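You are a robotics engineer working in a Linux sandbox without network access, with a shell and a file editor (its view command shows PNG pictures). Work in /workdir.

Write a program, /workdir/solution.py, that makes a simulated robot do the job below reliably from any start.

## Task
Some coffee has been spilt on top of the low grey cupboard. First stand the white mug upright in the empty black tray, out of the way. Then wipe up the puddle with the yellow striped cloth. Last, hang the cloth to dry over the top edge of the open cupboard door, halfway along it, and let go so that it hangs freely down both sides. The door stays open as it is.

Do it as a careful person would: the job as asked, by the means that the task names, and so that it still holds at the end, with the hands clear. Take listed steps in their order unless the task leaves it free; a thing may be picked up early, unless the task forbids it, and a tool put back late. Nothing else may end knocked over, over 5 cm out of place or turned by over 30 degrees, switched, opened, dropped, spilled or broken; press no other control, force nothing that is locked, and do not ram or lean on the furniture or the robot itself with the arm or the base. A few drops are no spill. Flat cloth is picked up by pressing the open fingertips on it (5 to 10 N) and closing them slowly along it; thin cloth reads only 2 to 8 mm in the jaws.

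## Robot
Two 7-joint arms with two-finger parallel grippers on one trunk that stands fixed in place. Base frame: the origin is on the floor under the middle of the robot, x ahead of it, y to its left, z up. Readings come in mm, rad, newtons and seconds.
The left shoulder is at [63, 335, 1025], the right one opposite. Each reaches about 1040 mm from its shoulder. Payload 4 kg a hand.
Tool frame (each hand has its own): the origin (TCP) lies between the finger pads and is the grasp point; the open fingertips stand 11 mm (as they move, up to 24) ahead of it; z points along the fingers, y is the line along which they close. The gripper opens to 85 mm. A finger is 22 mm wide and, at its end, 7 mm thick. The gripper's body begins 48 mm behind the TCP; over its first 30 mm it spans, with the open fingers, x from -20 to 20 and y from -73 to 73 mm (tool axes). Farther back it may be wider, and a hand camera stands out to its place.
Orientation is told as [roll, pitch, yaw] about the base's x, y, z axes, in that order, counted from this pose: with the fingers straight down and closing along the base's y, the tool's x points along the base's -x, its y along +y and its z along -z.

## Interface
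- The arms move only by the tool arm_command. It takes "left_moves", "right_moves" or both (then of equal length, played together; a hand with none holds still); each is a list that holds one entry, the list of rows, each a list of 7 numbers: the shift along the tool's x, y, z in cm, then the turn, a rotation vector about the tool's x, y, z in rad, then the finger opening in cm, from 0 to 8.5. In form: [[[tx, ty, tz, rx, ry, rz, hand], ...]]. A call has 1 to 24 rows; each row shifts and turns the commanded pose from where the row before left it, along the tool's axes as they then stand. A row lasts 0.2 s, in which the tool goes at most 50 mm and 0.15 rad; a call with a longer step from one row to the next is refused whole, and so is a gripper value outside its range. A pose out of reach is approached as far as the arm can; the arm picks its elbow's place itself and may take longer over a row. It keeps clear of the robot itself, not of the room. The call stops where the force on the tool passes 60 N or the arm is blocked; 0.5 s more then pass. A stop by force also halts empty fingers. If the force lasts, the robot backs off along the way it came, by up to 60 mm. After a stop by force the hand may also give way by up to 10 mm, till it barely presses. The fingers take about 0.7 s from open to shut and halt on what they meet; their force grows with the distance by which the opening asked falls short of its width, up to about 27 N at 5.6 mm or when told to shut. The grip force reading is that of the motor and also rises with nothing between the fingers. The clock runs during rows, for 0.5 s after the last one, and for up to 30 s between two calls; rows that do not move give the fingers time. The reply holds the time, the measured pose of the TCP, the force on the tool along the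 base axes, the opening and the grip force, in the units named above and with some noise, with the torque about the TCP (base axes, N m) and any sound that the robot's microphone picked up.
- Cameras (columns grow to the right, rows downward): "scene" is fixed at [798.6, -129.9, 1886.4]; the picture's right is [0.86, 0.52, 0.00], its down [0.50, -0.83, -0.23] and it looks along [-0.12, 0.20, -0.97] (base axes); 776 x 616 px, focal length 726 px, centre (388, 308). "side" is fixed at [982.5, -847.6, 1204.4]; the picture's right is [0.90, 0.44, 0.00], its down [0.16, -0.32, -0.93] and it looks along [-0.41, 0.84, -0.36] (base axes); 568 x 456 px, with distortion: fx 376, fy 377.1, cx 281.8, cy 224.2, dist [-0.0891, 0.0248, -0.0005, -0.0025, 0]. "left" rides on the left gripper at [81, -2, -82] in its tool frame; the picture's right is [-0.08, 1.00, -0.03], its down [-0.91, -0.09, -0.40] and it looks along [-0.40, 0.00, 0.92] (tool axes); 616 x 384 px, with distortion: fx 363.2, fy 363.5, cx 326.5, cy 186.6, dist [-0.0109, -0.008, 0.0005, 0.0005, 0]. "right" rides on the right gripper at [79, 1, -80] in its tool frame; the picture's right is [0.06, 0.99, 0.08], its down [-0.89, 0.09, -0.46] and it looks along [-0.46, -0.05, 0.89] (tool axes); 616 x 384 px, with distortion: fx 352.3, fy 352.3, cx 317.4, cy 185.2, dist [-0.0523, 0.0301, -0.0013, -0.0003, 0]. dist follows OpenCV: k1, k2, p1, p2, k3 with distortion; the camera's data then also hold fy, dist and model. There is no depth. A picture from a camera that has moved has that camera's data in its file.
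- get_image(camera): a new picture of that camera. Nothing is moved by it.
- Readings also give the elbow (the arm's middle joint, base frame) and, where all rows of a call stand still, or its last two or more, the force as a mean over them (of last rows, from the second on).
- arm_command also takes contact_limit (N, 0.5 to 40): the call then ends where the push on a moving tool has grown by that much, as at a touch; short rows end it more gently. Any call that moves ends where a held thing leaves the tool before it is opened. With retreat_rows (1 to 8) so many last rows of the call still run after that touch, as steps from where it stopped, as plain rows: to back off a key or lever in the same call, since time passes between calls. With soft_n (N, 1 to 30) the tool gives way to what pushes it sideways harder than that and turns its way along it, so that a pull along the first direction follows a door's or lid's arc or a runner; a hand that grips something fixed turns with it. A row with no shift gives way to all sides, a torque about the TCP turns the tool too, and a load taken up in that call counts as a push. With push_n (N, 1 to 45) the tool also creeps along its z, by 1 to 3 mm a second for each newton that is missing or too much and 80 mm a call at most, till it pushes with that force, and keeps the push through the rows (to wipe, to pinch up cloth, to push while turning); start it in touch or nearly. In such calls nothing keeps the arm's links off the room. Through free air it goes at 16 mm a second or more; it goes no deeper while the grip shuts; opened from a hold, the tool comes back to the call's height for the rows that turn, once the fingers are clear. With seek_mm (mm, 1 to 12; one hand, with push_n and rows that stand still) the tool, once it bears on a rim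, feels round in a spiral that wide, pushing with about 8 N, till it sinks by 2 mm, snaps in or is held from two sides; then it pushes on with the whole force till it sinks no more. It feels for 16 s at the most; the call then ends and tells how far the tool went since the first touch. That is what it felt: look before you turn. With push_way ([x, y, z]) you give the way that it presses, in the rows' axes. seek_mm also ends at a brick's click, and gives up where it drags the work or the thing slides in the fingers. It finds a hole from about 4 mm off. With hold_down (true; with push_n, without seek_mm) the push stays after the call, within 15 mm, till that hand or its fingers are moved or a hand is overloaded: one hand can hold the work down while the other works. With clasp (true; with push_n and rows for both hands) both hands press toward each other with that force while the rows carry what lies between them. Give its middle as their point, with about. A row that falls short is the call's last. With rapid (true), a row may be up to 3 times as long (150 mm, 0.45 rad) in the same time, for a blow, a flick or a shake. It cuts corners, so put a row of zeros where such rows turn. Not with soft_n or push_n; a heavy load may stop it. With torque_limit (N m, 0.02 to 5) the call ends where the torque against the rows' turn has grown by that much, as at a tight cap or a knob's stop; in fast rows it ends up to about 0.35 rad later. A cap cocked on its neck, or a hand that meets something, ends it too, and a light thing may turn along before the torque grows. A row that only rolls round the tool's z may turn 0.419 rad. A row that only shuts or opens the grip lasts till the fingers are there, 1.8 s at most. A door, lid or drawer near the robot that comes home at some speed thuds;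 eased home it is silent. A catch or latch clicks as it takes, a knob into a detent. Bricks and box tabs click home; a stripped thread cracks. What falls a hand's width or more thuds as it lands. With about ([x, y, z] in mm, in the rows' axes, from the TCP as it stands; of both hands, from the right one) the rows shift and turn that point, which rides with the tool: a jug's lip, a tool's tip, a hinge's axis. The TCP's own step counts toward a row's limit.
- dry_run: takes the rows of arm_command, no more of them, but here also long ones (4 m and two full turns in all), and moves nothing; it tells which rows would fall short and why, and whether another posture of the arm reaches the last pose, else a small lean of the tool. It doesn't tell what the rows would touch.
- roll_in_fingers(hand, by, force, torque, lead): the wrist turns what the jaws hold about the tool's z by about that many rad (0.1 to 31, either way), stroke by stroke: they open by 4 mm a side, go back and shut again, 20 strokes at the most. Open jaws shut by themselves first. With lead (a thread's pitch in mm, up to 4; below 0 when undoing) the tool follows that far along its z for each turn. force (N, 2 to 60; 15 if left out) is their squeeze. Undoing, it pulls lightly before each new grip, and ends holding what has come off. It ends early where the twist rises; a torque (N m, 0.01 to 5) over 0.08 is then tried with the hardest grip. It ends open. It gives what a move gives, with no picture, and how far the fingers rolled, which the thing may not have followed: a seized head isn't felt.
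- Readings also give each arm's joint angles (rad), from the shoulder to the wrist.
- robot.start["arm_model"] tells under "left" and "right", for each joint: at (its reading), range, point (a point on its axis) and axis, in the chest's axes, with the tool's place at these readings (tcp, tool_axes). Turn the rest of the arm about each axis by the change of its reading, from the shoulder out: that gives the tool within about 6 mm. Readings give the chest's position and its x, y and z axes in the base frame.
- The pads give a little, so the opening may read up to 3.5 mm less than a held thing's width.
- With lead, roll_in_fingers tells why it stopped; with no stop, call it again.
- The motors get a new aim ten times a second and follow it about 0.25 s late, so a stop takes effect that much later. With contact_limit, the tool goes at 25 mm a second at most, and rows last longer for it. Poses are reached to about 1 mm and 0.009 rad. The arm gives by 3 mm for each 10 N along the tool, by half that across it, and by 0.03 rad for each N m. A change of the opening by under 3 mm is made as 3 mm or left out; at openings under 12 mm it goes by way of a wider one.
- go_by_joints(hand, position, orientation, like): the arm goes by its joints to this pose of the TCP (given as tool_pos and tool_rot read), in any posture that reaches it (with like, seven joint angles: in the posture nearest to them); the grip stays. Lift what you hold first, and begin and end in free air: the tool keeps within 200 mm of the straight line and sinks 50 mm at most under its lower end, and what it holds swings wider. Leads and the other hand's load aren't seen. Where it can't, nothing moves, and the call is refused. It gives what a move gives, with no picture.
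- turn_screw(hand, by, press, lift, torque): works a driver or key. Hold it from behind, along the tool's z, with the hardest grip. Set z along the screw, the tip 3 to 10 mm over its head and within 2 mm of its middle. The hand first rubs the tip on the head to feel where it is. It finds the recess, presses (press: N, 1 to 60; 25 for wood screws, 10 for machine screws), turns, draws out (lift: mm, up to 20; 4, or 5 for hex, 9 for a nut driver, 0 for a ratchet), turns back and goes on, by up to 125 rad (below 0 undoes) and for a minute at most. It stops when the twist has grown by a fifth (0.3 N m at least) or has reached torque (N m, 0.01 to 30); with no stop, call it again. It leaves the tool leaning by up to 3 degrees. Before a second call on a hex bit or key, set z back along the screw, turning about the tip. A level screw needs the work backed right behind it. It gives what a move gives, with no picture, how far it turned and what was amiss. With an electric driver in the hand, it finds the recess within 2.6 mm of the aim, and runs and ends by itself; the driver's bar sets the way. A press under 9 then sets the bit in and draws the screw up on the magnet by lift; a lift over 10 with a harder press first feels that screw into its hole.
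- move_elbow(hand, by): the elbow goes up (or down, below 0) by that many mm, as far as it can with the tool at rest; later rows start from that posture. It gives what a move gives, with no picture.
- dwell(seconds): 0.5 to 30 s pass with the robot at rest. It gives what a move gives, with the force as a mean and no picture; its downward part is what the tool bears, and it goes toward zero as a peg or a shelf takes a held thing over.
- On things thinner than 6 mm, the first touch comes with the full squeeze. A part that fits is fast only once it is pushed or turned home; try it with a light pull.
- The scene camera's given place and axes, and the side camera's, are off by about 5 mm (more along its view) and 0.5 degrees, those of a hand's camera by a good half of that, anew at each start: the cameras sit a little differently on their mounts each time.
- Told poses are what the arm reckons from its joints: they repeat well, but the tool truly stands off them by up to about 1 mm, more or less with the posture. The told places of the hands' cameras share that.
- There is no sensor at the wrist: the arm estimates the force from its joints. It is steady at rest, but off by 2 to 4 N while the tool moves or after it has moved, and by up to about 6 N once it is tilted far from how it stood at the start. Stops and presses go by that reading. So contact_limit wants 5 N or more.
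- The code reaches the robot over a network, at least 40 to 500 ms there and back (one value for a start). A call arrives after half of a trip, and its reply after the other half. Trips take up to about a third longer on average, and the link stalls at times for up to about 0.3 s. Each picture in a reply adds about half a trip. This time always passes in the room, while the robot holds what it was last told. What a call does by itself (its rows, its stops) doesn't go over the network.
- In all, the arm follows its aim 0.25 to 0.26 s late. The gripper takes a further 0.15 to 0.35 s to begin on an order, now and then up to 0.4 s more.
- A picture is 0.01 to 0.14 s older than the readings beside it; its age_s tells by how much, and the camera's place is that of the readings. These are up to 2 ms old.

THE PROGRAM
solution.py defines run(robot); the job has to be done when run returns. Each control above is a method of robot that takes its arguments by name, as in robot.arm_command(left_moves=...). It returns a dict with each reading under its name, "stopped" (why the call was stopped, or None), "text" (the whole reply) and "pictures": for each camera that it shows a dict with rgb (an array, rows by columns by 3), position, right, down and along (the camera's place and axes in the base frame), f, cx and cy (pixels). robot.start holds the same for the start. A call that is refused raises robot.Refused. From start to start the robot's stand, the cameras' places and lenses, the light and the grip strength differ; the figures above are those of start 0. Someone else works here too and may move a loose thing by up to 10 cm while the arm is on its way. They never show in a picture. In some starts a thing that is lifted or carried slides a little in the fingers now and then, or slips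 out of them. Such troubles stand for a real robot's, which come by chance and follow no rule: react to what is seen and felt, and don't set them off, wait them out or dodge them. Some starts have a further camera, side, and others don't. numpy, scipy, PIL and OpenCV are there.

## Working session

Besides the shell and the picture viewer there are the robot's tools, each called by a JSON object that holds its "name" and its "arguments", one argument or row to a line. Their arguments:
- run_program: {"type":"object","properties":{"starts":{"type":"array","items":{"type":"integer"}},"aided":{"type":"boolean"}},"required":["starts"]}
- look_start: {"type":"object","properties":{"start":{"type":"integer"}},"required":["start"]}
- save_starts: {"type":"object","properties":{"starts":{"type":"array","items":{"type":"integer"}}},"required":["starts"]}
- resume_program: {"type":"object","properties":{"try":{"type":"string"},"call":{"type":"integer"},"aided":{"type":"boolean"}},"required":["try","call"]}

Start 0 reads:
time_s: 0.0
left_tool_pos: [577.0, 341.6, 945.0]
left_tool_rot: [0.002, 0.0, 0.0]
left_contact_force: [0.0, 0.0, 0.0]
left_moment: [0.0, 0.0, 0.0]
left_grip_width: 85.2
left_gripper_force: 0.1
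left_joint angles: [0.565, 0.778, 1.126, 1.428, -0.702, 1.372, -2.56]
left_elbow: [316.9, 176.9, 1321.1]
right_tool_pos: [509.4, -186.5, 1002.0]
right_tool_rot: [0.0, 0.001, 0.002]
right_contact_force: [0.0, 0.0, 0.0]
right_moment: [0.0, 0.0, 0.0]
right_grip_width: 85.2
right_gripper_force: 0.1
right_joint angles: [-0.182, 0.548, -0.806, 1.44, 0.398, 1.323, 2.494]
right_elbow: [270.1, -375.9, 1385.9]
chest position: [-0.2, -0.0, 1024.9]
chest axes: [[1.0, 0.0, 0.0], [0.0, 1.0, 0.0], [0.0, 0.0, 1.0]]
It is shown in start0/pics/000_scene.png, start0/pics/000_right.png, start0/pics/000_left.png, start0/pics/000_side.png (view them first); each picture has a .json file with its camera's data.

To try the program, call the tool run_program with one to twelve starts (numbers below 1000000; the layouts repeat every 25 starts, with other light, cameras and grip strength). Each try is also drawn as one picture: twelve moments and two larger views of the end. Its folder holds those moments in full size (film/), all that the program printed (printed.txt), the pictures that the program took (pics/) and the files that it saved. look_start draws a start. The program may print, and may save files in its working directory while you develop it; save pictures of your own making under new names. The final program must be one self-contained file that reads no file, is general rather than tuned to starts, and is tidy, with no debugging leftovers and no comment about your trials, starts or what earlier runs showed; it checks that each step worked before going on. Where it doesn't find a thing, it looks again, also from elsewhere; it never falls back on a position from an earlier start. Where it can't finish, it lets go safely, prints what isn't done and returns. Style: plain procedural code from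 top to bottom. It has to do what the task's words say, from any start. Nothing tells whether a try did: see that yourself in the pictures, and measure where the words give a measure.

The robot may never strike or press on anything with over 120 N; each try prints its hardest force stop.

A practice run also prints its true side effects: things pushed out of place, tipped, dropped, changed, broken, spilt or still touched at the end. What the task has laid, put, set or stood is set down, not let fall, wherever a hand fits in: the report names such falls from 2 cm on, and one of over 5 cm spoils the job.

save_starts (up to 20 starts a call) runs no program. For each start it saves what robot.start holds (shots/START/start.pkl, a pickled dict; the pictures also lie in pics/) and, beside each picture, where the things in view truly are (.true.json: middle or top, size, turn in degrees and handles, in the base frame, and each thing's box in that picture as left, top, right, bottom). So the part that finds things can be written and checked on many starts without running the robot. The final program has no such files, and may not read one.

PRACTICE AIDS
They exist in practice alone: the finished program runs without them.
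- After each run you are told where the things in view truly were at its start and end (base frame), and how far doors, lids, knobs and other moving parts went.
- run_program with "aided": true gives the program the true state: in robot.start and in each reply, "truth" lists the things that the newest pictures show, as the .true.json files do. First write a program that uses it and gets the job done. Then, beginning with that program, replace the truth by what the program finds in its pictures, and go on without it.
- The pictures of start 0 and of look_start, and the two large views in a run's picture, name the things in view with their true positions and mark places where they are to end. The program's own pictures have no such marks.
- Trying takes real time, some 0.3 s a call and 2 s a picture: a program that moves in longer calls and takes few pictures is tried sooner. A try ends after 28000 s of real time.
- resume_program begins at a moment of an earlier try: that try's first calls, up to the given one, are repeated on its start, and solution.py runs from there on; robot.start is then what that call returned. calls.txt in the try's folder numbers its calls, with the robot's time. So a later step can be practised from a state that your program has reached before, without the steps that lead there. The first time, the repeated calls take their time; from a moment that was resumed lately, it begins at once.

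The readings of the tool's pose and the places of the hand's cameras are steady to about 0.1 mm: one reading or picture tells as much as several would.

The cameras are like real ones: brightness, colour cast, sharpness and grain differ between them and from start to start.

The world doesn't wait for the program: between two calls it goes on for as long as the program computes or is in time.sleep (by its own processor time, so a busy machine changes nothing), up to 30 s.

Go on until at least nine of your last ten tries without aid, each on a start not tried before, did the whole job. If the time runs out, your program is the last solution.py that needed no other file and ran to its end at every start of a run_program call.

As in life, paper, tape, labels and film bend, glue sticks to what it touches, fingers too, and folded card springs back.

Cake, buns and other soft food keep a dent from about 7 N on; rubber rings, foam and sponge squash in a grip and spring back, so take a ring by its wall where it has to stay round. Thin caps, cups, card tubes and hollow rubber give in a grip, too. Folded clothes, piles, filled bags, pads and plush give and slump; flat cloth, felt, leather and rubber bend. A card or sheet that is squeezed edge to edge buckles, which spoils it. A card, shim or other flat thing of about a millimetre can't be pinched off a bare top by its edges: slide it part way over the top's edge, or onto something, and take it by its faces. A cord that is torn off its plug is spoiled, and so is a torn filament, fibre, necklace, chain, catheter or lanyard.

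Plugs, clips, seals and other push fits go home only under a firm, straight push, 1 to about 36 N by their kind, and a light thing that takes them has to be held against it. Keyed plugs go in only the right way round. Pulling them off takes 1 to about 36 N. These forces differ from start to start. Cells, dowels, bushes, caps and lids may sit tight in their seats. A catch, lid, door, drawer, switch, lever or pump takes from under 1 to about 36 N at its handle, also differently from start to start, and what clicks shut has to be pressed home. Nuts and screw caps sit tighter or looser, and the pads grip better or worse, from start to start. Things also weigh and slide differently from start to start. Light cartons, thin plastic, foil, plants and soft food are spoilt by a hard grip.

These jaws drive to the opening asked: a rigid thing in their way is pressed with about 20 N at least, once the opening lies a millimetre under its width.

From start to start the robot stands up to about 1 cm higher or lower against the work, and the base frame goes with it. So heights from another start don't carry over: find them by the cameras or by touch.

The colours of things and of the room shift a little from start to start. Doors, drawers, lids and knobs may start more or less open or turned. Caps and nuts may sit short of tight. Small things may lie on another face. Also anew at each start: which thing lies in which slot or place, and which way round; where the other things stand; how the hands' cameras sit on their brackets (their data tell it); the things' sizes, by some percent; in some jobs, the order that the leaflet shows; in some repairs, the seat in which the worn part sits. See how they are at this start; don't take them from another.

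```bash
cd /workdir; ls -laR . | head -50; for f in start0/pics/*.json; do echo $f; cat $f; echo; done; nproc; free -g; python3 -c "import cv2, scipy, numpy; print(cv2.__version__, scipy.__version__, numpy.__version__)"; pip list 2>/dev/null
```

```text
.:
total 16
drwxr-xr-x  4 agent agent 4096 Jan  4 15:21 .
drwxr-xr-x 22 root  root  4096 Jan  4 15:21 ..
drwxr-xr-x  2 agent agent 4096 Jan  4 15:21 pics
drwxr-xr-x  3 agent agent 4096 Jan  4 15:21 start0

./pics:
total 8
drwxr-xr-x 2 agent agent 4096 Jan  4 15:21 .
drwxr-xr-x 4 agent agent 4096 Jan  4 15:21 ..

./start0:
total 12
drwxr-xr-x 3 agent agent 4096 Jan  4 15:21 .
drwxr-xr-x 4 agent agent 4096 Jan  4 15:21 ..
drwxr-xr-x 2 agent agent 4096 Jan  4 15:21 pics

./start0/pics:
total 1444
drwxr-xr-x 2 agent agent   4096 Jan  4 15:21 .
drwxr-xr-x 3 agent agent   4096 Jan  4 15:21 ..
-rw-r--r-- 1 agent agent    274 Jan  1  1970 000_left.json
-rw-r--r-- 1 agent agent 302866 Jan  1  1970 000_left.png
-rw-r--r-- 1 agent agent    279 Jan  1  1970 000_right.json
-rw-r--r-- 1 agent agent 257390 Jan  1  1970 000_right.png
-rw-r--r-- 1 agent agent    193 Jan  1  1970 000_scene.json
-rw-r--r-- 1 agent agent 603319 Jan  1  1970 000_scene.png
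-rw-r--r-- 1 agent agent    276 Jan  1  1970 000_side.json
-rw-r--r-- 1 agent agent 285903 Jan  1  1970 000_side.png
start0/pics/000_left.json
{"position": [496.0, 339.0, 1026.0], "right": [0.0837, 0.9958, 0.0357], "down": [0.9111, -0.0909, 0.4019], "along": [0.4035, -0.0011, -0.915], "f": 363.2, "cx": 326.5, "cy": 186.6, "fy": 363.5, "dist": [-0.0109, -0.008, 0.0005, 0.0005, 0], "model": "radial", "age_s": 0.024}
start0/pics/000_right.json
{"position": [428.8, -186.3, 1082.0], "right": [-0.0608, 0.9947, -0.0838], "down": [0.8859, 0.0924, 0.4545], "along": [0.4599, -0.0466, -0.8868], "f": 352.3, "cx": 317.4, "cy": 185.2, "fy": 352.3, "dist": [-0.0523, 0.0301, -0.0013, -0.0003, 0], "model": "radial", "age_s": 0.018}
start0/pics/000_scene.json
{"position": [798.6, -129.9, 1886.4], "right": [0.8564, 0.5163, 0.0], "down": [0.5022, -0.8329, -0.2324], "along": [-0.12, 0.199, -0.9726], "f": 726.2, "cx": 388.0, "cy": 308.0, "age_s": 0.113}
start0/pics/000_side.json
{"position": [982.5, -847.6, 1204.4], "right": [0.8974, 0.4413, 0.0], "down": [0.1585, -0.3223, -0.9333], "along": [-0.4118, 0.8375, -0.3591], "f": 376.0, "cx": 281.8, "cy": 224.2, "fy": 377.1, "dist": [-0.0891, 0.0248, -0.0005, -0.0025, 0], "model": "radial", "age_s": 0.058}
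2
               total        used        free      shared  buff/cache   available
Mem:               3           0           3           0           0           3
Swap:              0           0           0
4.12.0 1.16.1 2.3.5
```

View /workdir/start0/pics/000_scene.png

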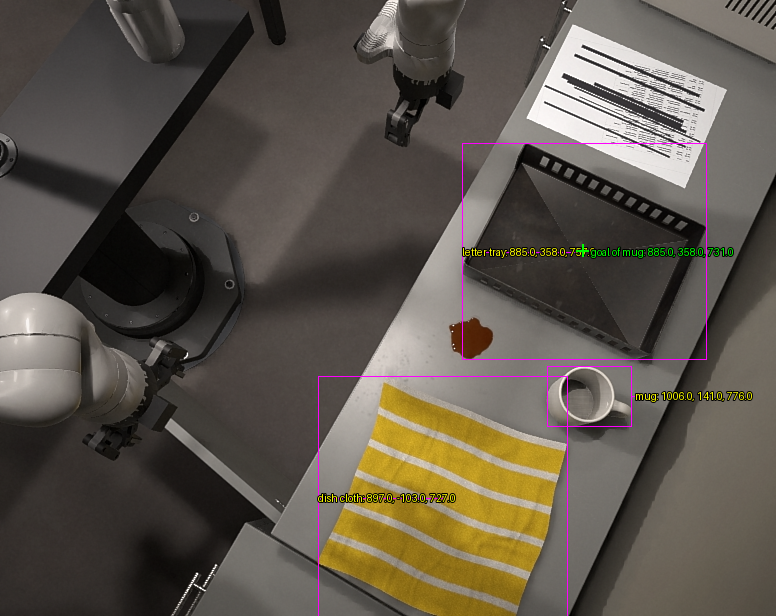

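View /workdir/start0/pics/000_side.png

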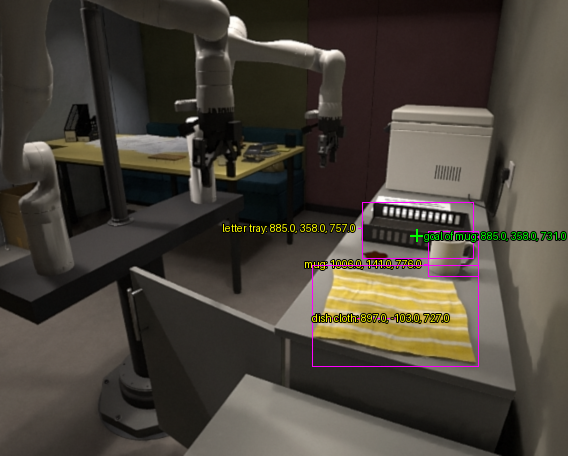

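View /workdir/start0/pics/000_left.png

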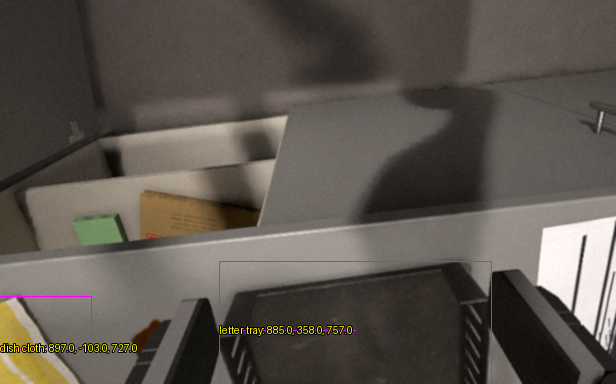

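View /workdir/start0/pics/000_right.png

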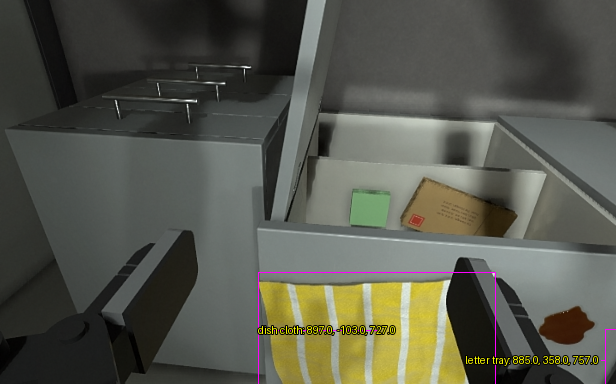

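{"name": "save_starts", "arguments": {
  "starts": [0,1,2,3,4,5,6,7,8,9,10,11,12,13,14]
}}

```text
shots/0: start.pkl, pics/000_scene.true.json, pics/000_right.true.json, pics/000_left.true.json, pics/000_side.true.json
shots/1: start.pkl, pics/000_scene.true.json, pics/000_right.true.json, pics/000_left.true.json, pics/000_side.true.json
shots/2: start.pkl, pics/000_scene.true.json, pics/000_right.true.json, pics/000_left.true.json, pics/000_side.true.json
shots/3: start.pkl, pics/000_scene.true.json, pics/000_right.true.json, pics/000_left.true.json, pics/000_side.true.json
shots/4: start.pkl, pics/000_scene.true.json, pics/000_right.true.json, pics/000_left.true.json, pics/000_side.true.json
shots/5: start.pkl, pics/000_scene.true.json, pics/000_right.true.json, pics/000_left.true.json, pics/000_side.true.json
shots/6: start.pkl, pics/000_scene.true.json, pics/000_right.true.json, pics/000_left.true.json, pics/000_side.true.json
shots/7: start.pkl, pics/000_scene.true.json, pics/000_right.true.json, pics/000_left.true.json, pics/000_side.true.json
shots/8: start.pkl, pics/000_scene.true.json, pics/000_right.true.json, pics/000_left.true.json, pics/000_side.true.json
shots/9: start.pkl, pics/000_scene.true.json, pics/000_right.true.json, pics/000_left.true.json, pics/000_side.true.json
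shots/10: start.pkl, pics/000_scene.true.json, pics/000_right.true.json, pics/000_left.true.json, pics/000_side.true.json
shots/11: start.pkl, pics/000_scene.true.json, pics/000_right.true.json, pics/000_left.true.json, pics/000_side.true.json
shots/12: start.pkl, pics/000_scene.true.json, pics/000_right.true.json, pics/000_left.true.json, pics/000_side.true.json
shots/13: start.pkl, pics/000_scene.true.json, pics/000_right.true.json, pics/000_left.true.json, pics/000_side.true.json
shots/14: start.pkl, pics/000_scene.true.json, pics/000_right.true.json, pics/000_left.true.json, pics/000_side.true.json
```

```bash
cd /workdir; ls -la shots/0 shots/0/pics; for c in scene right left side; do cat shots/0/pics/000_$c.true.json; echo; done; python3 -c "
import pickle
s=pickle.load(open('shots/0/start.pkl','rb'))
for k,v in s.items():
    if k!='pictures': print(k,v)
for k,v in s['pictures'].items(): print(k,{a:(b if a!='rgb' else b.shape) for a,b in v.items()})
"
```

```text
shots/0:
total 3564
drwxr-xr-x  3 agent agent    4096 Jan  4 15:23 .
drwxr-xr-x 17 agent agent    4096 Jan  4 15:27 ..
drwxr-xr-x  2 agent agent    4096 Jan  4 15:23 pics
-rw-r--r--  1 agent agent 3635696 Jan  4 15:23 start.pkl

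shots/0/pics:
total 1520
drwxr-xr-x 2 agent agent   4096 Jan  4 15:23 .
drwxr-xr-x 3 agent agent   4096 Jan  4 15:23 ..
-rw-r--r-- 1 agent agent    274 Jan  1  1970 000_left.json
-rw-r--r-- 1 agent agent 321001 Jan  1  1970 000_left.png
-rw-r--r-- 1 agent agent    793 Jan  1  1970 000_left.true.json
-rw-r--r-- 1 agent agent    279 Jan  1  1970 000_right.json
-rw-r--r-- 1 agent agent 270640 Jan  1  1970 000_right.png
-rw-r--r-- 1 agent agent    795 Jan  1  1970 000_right.true.json
-rw-r--r-- 1 agent agent    193 Jan  1  1970 000_scene.json
-rw-r--r-- 1 agent agent 620475 Jan  1  1970 000_scene.png
-rw-r--r-- 1 agent agent    824 Jan  1  1970 000_scene.true.json
-rw-r--r-- 1 agent agent    276 Jan  1  1970 000_side.json
-rw-r--r-- 1 agent agent 294073 Jan  1  1970 000_side.png
-rw-r--r-- 1 agent agent    824 Jan  1  1970 000_side.true.json
{"time_s": 0.0, "things": [{"name": "mug", "centre": [1006.0, 141.0, 776.0], "size": [119.0, 80.0, 98.0], "yaw": 12.0, "tilt": 0, "foot_top_z": [727.0, 824.0], "handles": [[1060.0, 152.0, 784.0]], "box": [547, 366, 631, 426]}, {"name": "tray", "top": [885.0, 358.0, 731.0], "size": [224.0, 308.0], "yaw": -87.0}, {"name": "dish cloth", "centre": [897.0, -103.0, 727.0], "corners": [[1013.0, 73.0, 728.0], [714.0, 22.0, 728.0], [771.0, -275.0, 728.0], [1071.0, -224.0, 728.0]], "top_z": 729.0, "own_corners": [[714.0, 22.0, 728.0], [771.0, -275.0, 728.0], [1071.0, -224.0, 728.0], [1013.0, 73.0, 728.0]], "lies_open": 1.0, "box": [318, 376, 567, 616]}, {"name": "letter tray", "centre": [885.0, 358.0, 757.0], "size": [238.0, 323.0, 61.0], "yaw": -87.0, "tilt": 0, "foot_top_z": [727.0, 788.0], "box": [462, 143, 706, 359]}]}
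{"time_s": 0.0, "things": [{"name": "mug", "centre": [1006.0, 141.0, 776.0], "size": [119.0, 80.0, 98.0], "yaw": 12.0, "tilt": 0, "foot_top_z": [727.0, 824.0], "handles": [[1060.0, 152.0, 784.0]]}, {"name": "tray", "top": [885.0, 358.0, 731.0], "size": [224.0, 308.0], "yaw": -87.0}, {"name": "dish cloth", "centre": [897.0, -103.0, 727.0], "corners": [[1013.0, 73.0, 728.0], [714.0, 22.0, 728.0], [771.0, -275.0, 728.0], [1071.0, -224.0, 728.0]], "top_z": 729.0, "own_corners": [[714.0, 22.0, 728.0], [771.0, -275.0, 728.0], [1071.0, -224.0, 728.0], [1013.0, 73.0, 728.0]], "lies_open": 1.0, "box": [258, 272, 495, 388]}, {"name": "letter tray", "centre": [885.0, 358.0, 757.0], "size": [238.0, 323.0, 61.0], "yaw": -87.0, "tilt": 0, "foot_top_z": [727.0, 788.0], "box": [605, 329, 641, 387]}]}
{"time_s": 0.0, "things": [{"name": "mug", "centre": [1006.0, 141.0, 776.0], "size": [119.0, 80.0, 98.0], "yaw": 12.0, "tilt": 0, "foot_top_z": [727.0, 824.0], "handles": [[1060.0, 152.0, 784.0]]}, {"name": "tray", "top": [885.0, 358.0, 731.0], "size": [224.0, 308.0], "yaw": -87.0}, {"name": "dish cloth", "centre": [897.0, -103.0, 727.0], "corners": [[1013.0, 73.0, 728.0], [714.0, 22.0, 728.0], [771.0, -275.0, 728.0], [1071.0, -224.0, 728.0]], "top_z": 729.0, "own_corners": [[714.0, 22.0, 728.0], [771.0, -275.0, 728.0], [1071.0, -224.0, 728.0], [1013.0, 73.0, 728.0]], "lies_open": 1.0, "box": [-4, 296, 91, 395]}, {"name": "letter tray", "centre": [885.0, 358.0, 757.0], "size": [238.0, 323.0, 61.0], "yaw": -87.0, "tilt": 0, "foot_top_z": [727.0, 788.0], "box": [219, 261, 491, 396]}]}
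{"time_s": 0.0, "things": [{"name": "mug", "centre": [1006.0, 141.0, 776.0], "size": [119.0, 80.0, 98.0], "yaw": 12.0, "tilt": 0, "foot_top_z": [727.0, 824.0], "handles": [[1060.0, 152.0, 784.0]], "box": [428, 231, 478, 276]}, {"name": "tray", "top": [885.0, 358.0, 731.0], "size": [224.0, 308.0], "yaw": -87.0}, {"name": "dish cloth", "centre": [897.0, -103.0, 727.0], "corners": [[1013.0, 73.0, 728.0], [714.0, 22.0, 728.0], [771.0, -275.0, 728.0], [1071.0, -224.0, 728.0]], "top_z": 729.0, "own_corners": [[714.0, 22.0, 728.0], [771.0, -275.0, 728.0], [1071.0, -224.0, 728.0], [1013.0, 73.0, 728.0]], "lies_open": 1.0, "box": [312, 265, 478, 366]}, {"name": "letter tray", "centre": [885.0, 358.0, 757.0], "size": [238.0, 323.0, 61.0], "yaw": -87.0, "tilt": 0, "foot_top_z": [727.0, 788.0], "box": [362, 202, 473, 258]}]}
stopped None
text time_s: 0.0
left_tool_pos: [577.0, 341.6, 945.0]
left_tool_rot: [0.002, 0.0, 0.0]
left_contact_force: [0.0, 0.0, 0.0]
left_moment: [0.0, 0.0, 0.0]
left_grip_width: 85.2
left_gripper_force: 0.1
left_joint angles: [0.565, 0.778, 1.126, 1.428, -0.702, 1.372, -2.56]
left_elbow: [316.9, 176.9, 1321.1]
right_tool_pos: [509.4, -186.5, 1002.0]
right_tool_rot: [0.0, 0.001, 0.002]
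right_contact_force: [0.0, 0.0, 0.0]
right_moment: [0.0, 0.0, 0.0]
right_grip_width: 85.2
right_gripper_force: 0.1
right_joint angles: [-0.182, 0.548, -0.806, 1.44, 0.398, 1.323, 2.494]
right_elbow: [270.1, -375.9, 1385.9]
chest position: [-0.2, -0.0, 1024.9]
chest axes: [[1.0, 0.0, 0.0], [0.0, 1.0, 0.0], [0.0, 0.0, 1.0]]
time_s 0.0
left_tool_pos [577.0, 341.6, 945.0]
left_tool_rot [0.002, 0.0, 0.0]
left_contact_force [0.0, 0.0, 0.0]
left_moment [0.0, 0.0, 0.0]
left_grip_width 85.2
left_gripper_force 0.1
left_joint angles [0.565, 0.778, 1.126, 1.428, -0.702, 1.372, -2.56]
left_elbow [316.9, 176.9, 1321.1]
right_tool_pos [509.4, -186.5, 1002.0]
right_tool_rot [0.0, 0.001, 0.002]
right_contact_force [0.0, 0.0, 0.0]
right_moment [0.0, 0.0, 0.0]
right_grip_width 85.2
right_gripper_force 0.1
right_joint angles [-0.182, 0.548, -0.806, 1.44, 0.398, 1.323, 2.494]
right_elbow [270.1, -375.9, 1385.9]
chest position [-0.2, -0.0, 1024.9]
chest axes [[1.0, 0.0, 0.0], [0.0, 1.0, 0.0], [0.0, 0.0, 1.0]]
arm_model {'left': {'at': [0.56601, 0.77772, 1.12556, 1.4282, -0.70092, 1.37183, -2.56057], 'range': [[-3.05433, 3.05433], [-2.19911, 2.19911], [-3.05433, 3.05433], [0.03491, 2.53073], [-3.05433, 3.05433], [-2.04204, 2.04204], [-3.05433, 3.05433]], 'point': [[60.0, 330.0, -128.4], [62.9, 334.5, 0.0], [190.9, 260.8, 149.9], [317.5, 177.1, 295.8], [490.3, 284.7, 250.5], [577.2, 341.5, 229.6], [577.2, 341.5, 62.1]], 'axis': [[0.0, 0.0, -1.0], [0.5362, 0.8441, 0.0], [0.5922, -0.3762, 0.7126], [-0.3119, 0.7083, 0.6332], [0.8196, 0.5377, -0.1978], [-0.5484, 0.8362, 0.0013], [-0.0008, 0.001, -1.0]], 'slides': [False, False, False, False, False, False, False], 'tcp': [577.0, 341.7, -79.9], 'tool_axes': [[-1.0, 0.0006, 0.0008], [0.0006, 1.0, 0.001], [-0.0008, 0.001, -1.0]]}, 'right': {'at': [-0.18169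, 0.54803, -0.80669, 1.43972, 0.39724, 1.32313, 2.49355], 'range': [[-3.05433, 3.05433], [-2.19911, 2.19911], [-3.05433, 3.05433], [0.03491, 2.53073], [-3.05433, 3.05433], [-2.04204, 2.04204], [-3.05433, 3.05433]], 'point': [[60.0, -330.0, -128.4], [59.0, -335.3, 0.0], [165.7, -361.4, 179.6], [270.4, -376.1, 361.5], [428.3, -248.9, 312.7], [510.0, -186.7, 286.7], [509.7, -186.5, 119.2]], 'axis': [[0.0, 0.0, 1.0], [0.1806, 0.9836, 0.0], [-0.5125, 0.0941, -0.8535], [-0.4812, 0.7918, 0.3762], [-0.7721, -0.586, 0.2458], [-0.6043, 0.7968, 0.0013], [0.0014, -0.0006, 1.0]], 'slides': [False, False, False, False, False, False, False], 'tcp': [509.5, -186.4, -22.8], 'tool_axes': [[-1.0, -0.0008, 0.0014], [-0.0008, 1.0, 0.0006], [-0.0014, 0.0006, -1.0]]}}
scene {'position': array([ 798.6, -129.9, 1886.4]), 'right': array([0.8564, 0.5163, 0.    ]), 'down': array([ 0.5022, -0.8329, -0.2324]), 'along': array([-0.12  ,  0.199 , -0.9726]), 'f': 726.2, 'cx': 388.0, 'cy': 308.0, 'age_s': 0.113, 'rgb': (616, 776, 3)}
right {'position': array([ 428.8, -186.3, 1082. ]), 'right': array([-0.0608,  0.9947, -0.0838]), 'down': array([0.8859, 0.0924, 0.4545]), 'along': array([ 0.4599, -0.0466, -0.8868]), 'f': 352.3, 'cx': 317.4, 'cy': 185.2, 'fy': 352.3, 'dist': array([-0.0523,  0.0301, -0.0013, -0.0003,  0.    ]), 'model': 'radial', 'age_s': 0.018, 'rgb': (384, 616, 3)}
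left {'position': array([ 496.,  339., 1026.]), 'right': array([0.0837, 0.9958, 0.0357]), 'down': array([ 0.9111, -0.0909,  0.4019]), 'along': array([ 0.4035, -0.0011, -0.915 ]), 'f': 363.2, 'cx': 326.5, 'cy': 186.6, 'fy': 363.5, 'dist': array([-0.0109, -0.008 ,  0.0005,  0.0005,  0.    ]), 'model': 'radial', 'age_s': 0.024, 'rgb': (384, 616, 3)}
side {'position': array([ 982.5, -847.6, 1204.4]), 'right': array([0.8974, 0.4413, 0.    ]), 'down': array([ 0.1585, -0.3223, -0.9333]), 'along': array([-0.4118,  0.8375, -0.3591]), 'f': 376.0, 'cx': 281.8, 'cy': 224.2, 'fy': 377.1, 'dist': array([-0.0891,  0.0248, -0.0005, -0.0025,  0.    ]), 'model': 'radial', 'age_s': 0.058, 'rgb': (456, 568, 3)}
```

```bash
cd /workdir; mkdir -p tmp; cat > mont.py <<'E'
import sys, cv2, numpy as np
def mont(files, out, cols=3, w=None, labels=None):
    ims=[cv2.imread(f) if isinstance(f,str) else f for f in files]
    if w is None: w=ims[0].shape[1]
    ims=[cv2.resize(i,(w,int(i.shape[0]*w/i.shape[1])),interpolation=cv2.INTER_AREA if w<i.shape[1] else cv2.INTER_CUBIC) for i in ims]
    h=max(i.shape[0] for i in ims)
    rows=(len(ims)+cols-1)//cols
    M=np.zeros((rows*h,cols*w,3),np.uint8)
    for k,i in enumerate(ims):
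        r,c=divmod(k,cols)
        M[r*h:r*h+i.shape[0],c*w:(c+1)*w]=i
        l=labels[k] if labels else (files[k][-34:] if isinstance(files[k],str) else str(k))
        cv2.putText(M,str(l),(c*w+4,r*h+14),0,0.45,(0,255,0),1)
    cv2.imwrite(out,M)
if __name__=='__main__':
    mont(sys.argv[4:],sys.argv[1],int(sys.argv[2]),int(sys.argv[3]))
E
python3 mont.py tmp/m1.png 3 600 shots/{1,2,3,4,5,6}/pics/000_scene.png; python3 mont.py tmp/m2.png 3 600 shots/{7,8,9,10,11,12,13,14}/pics/000_scene.png
```

```text
(no output)
```

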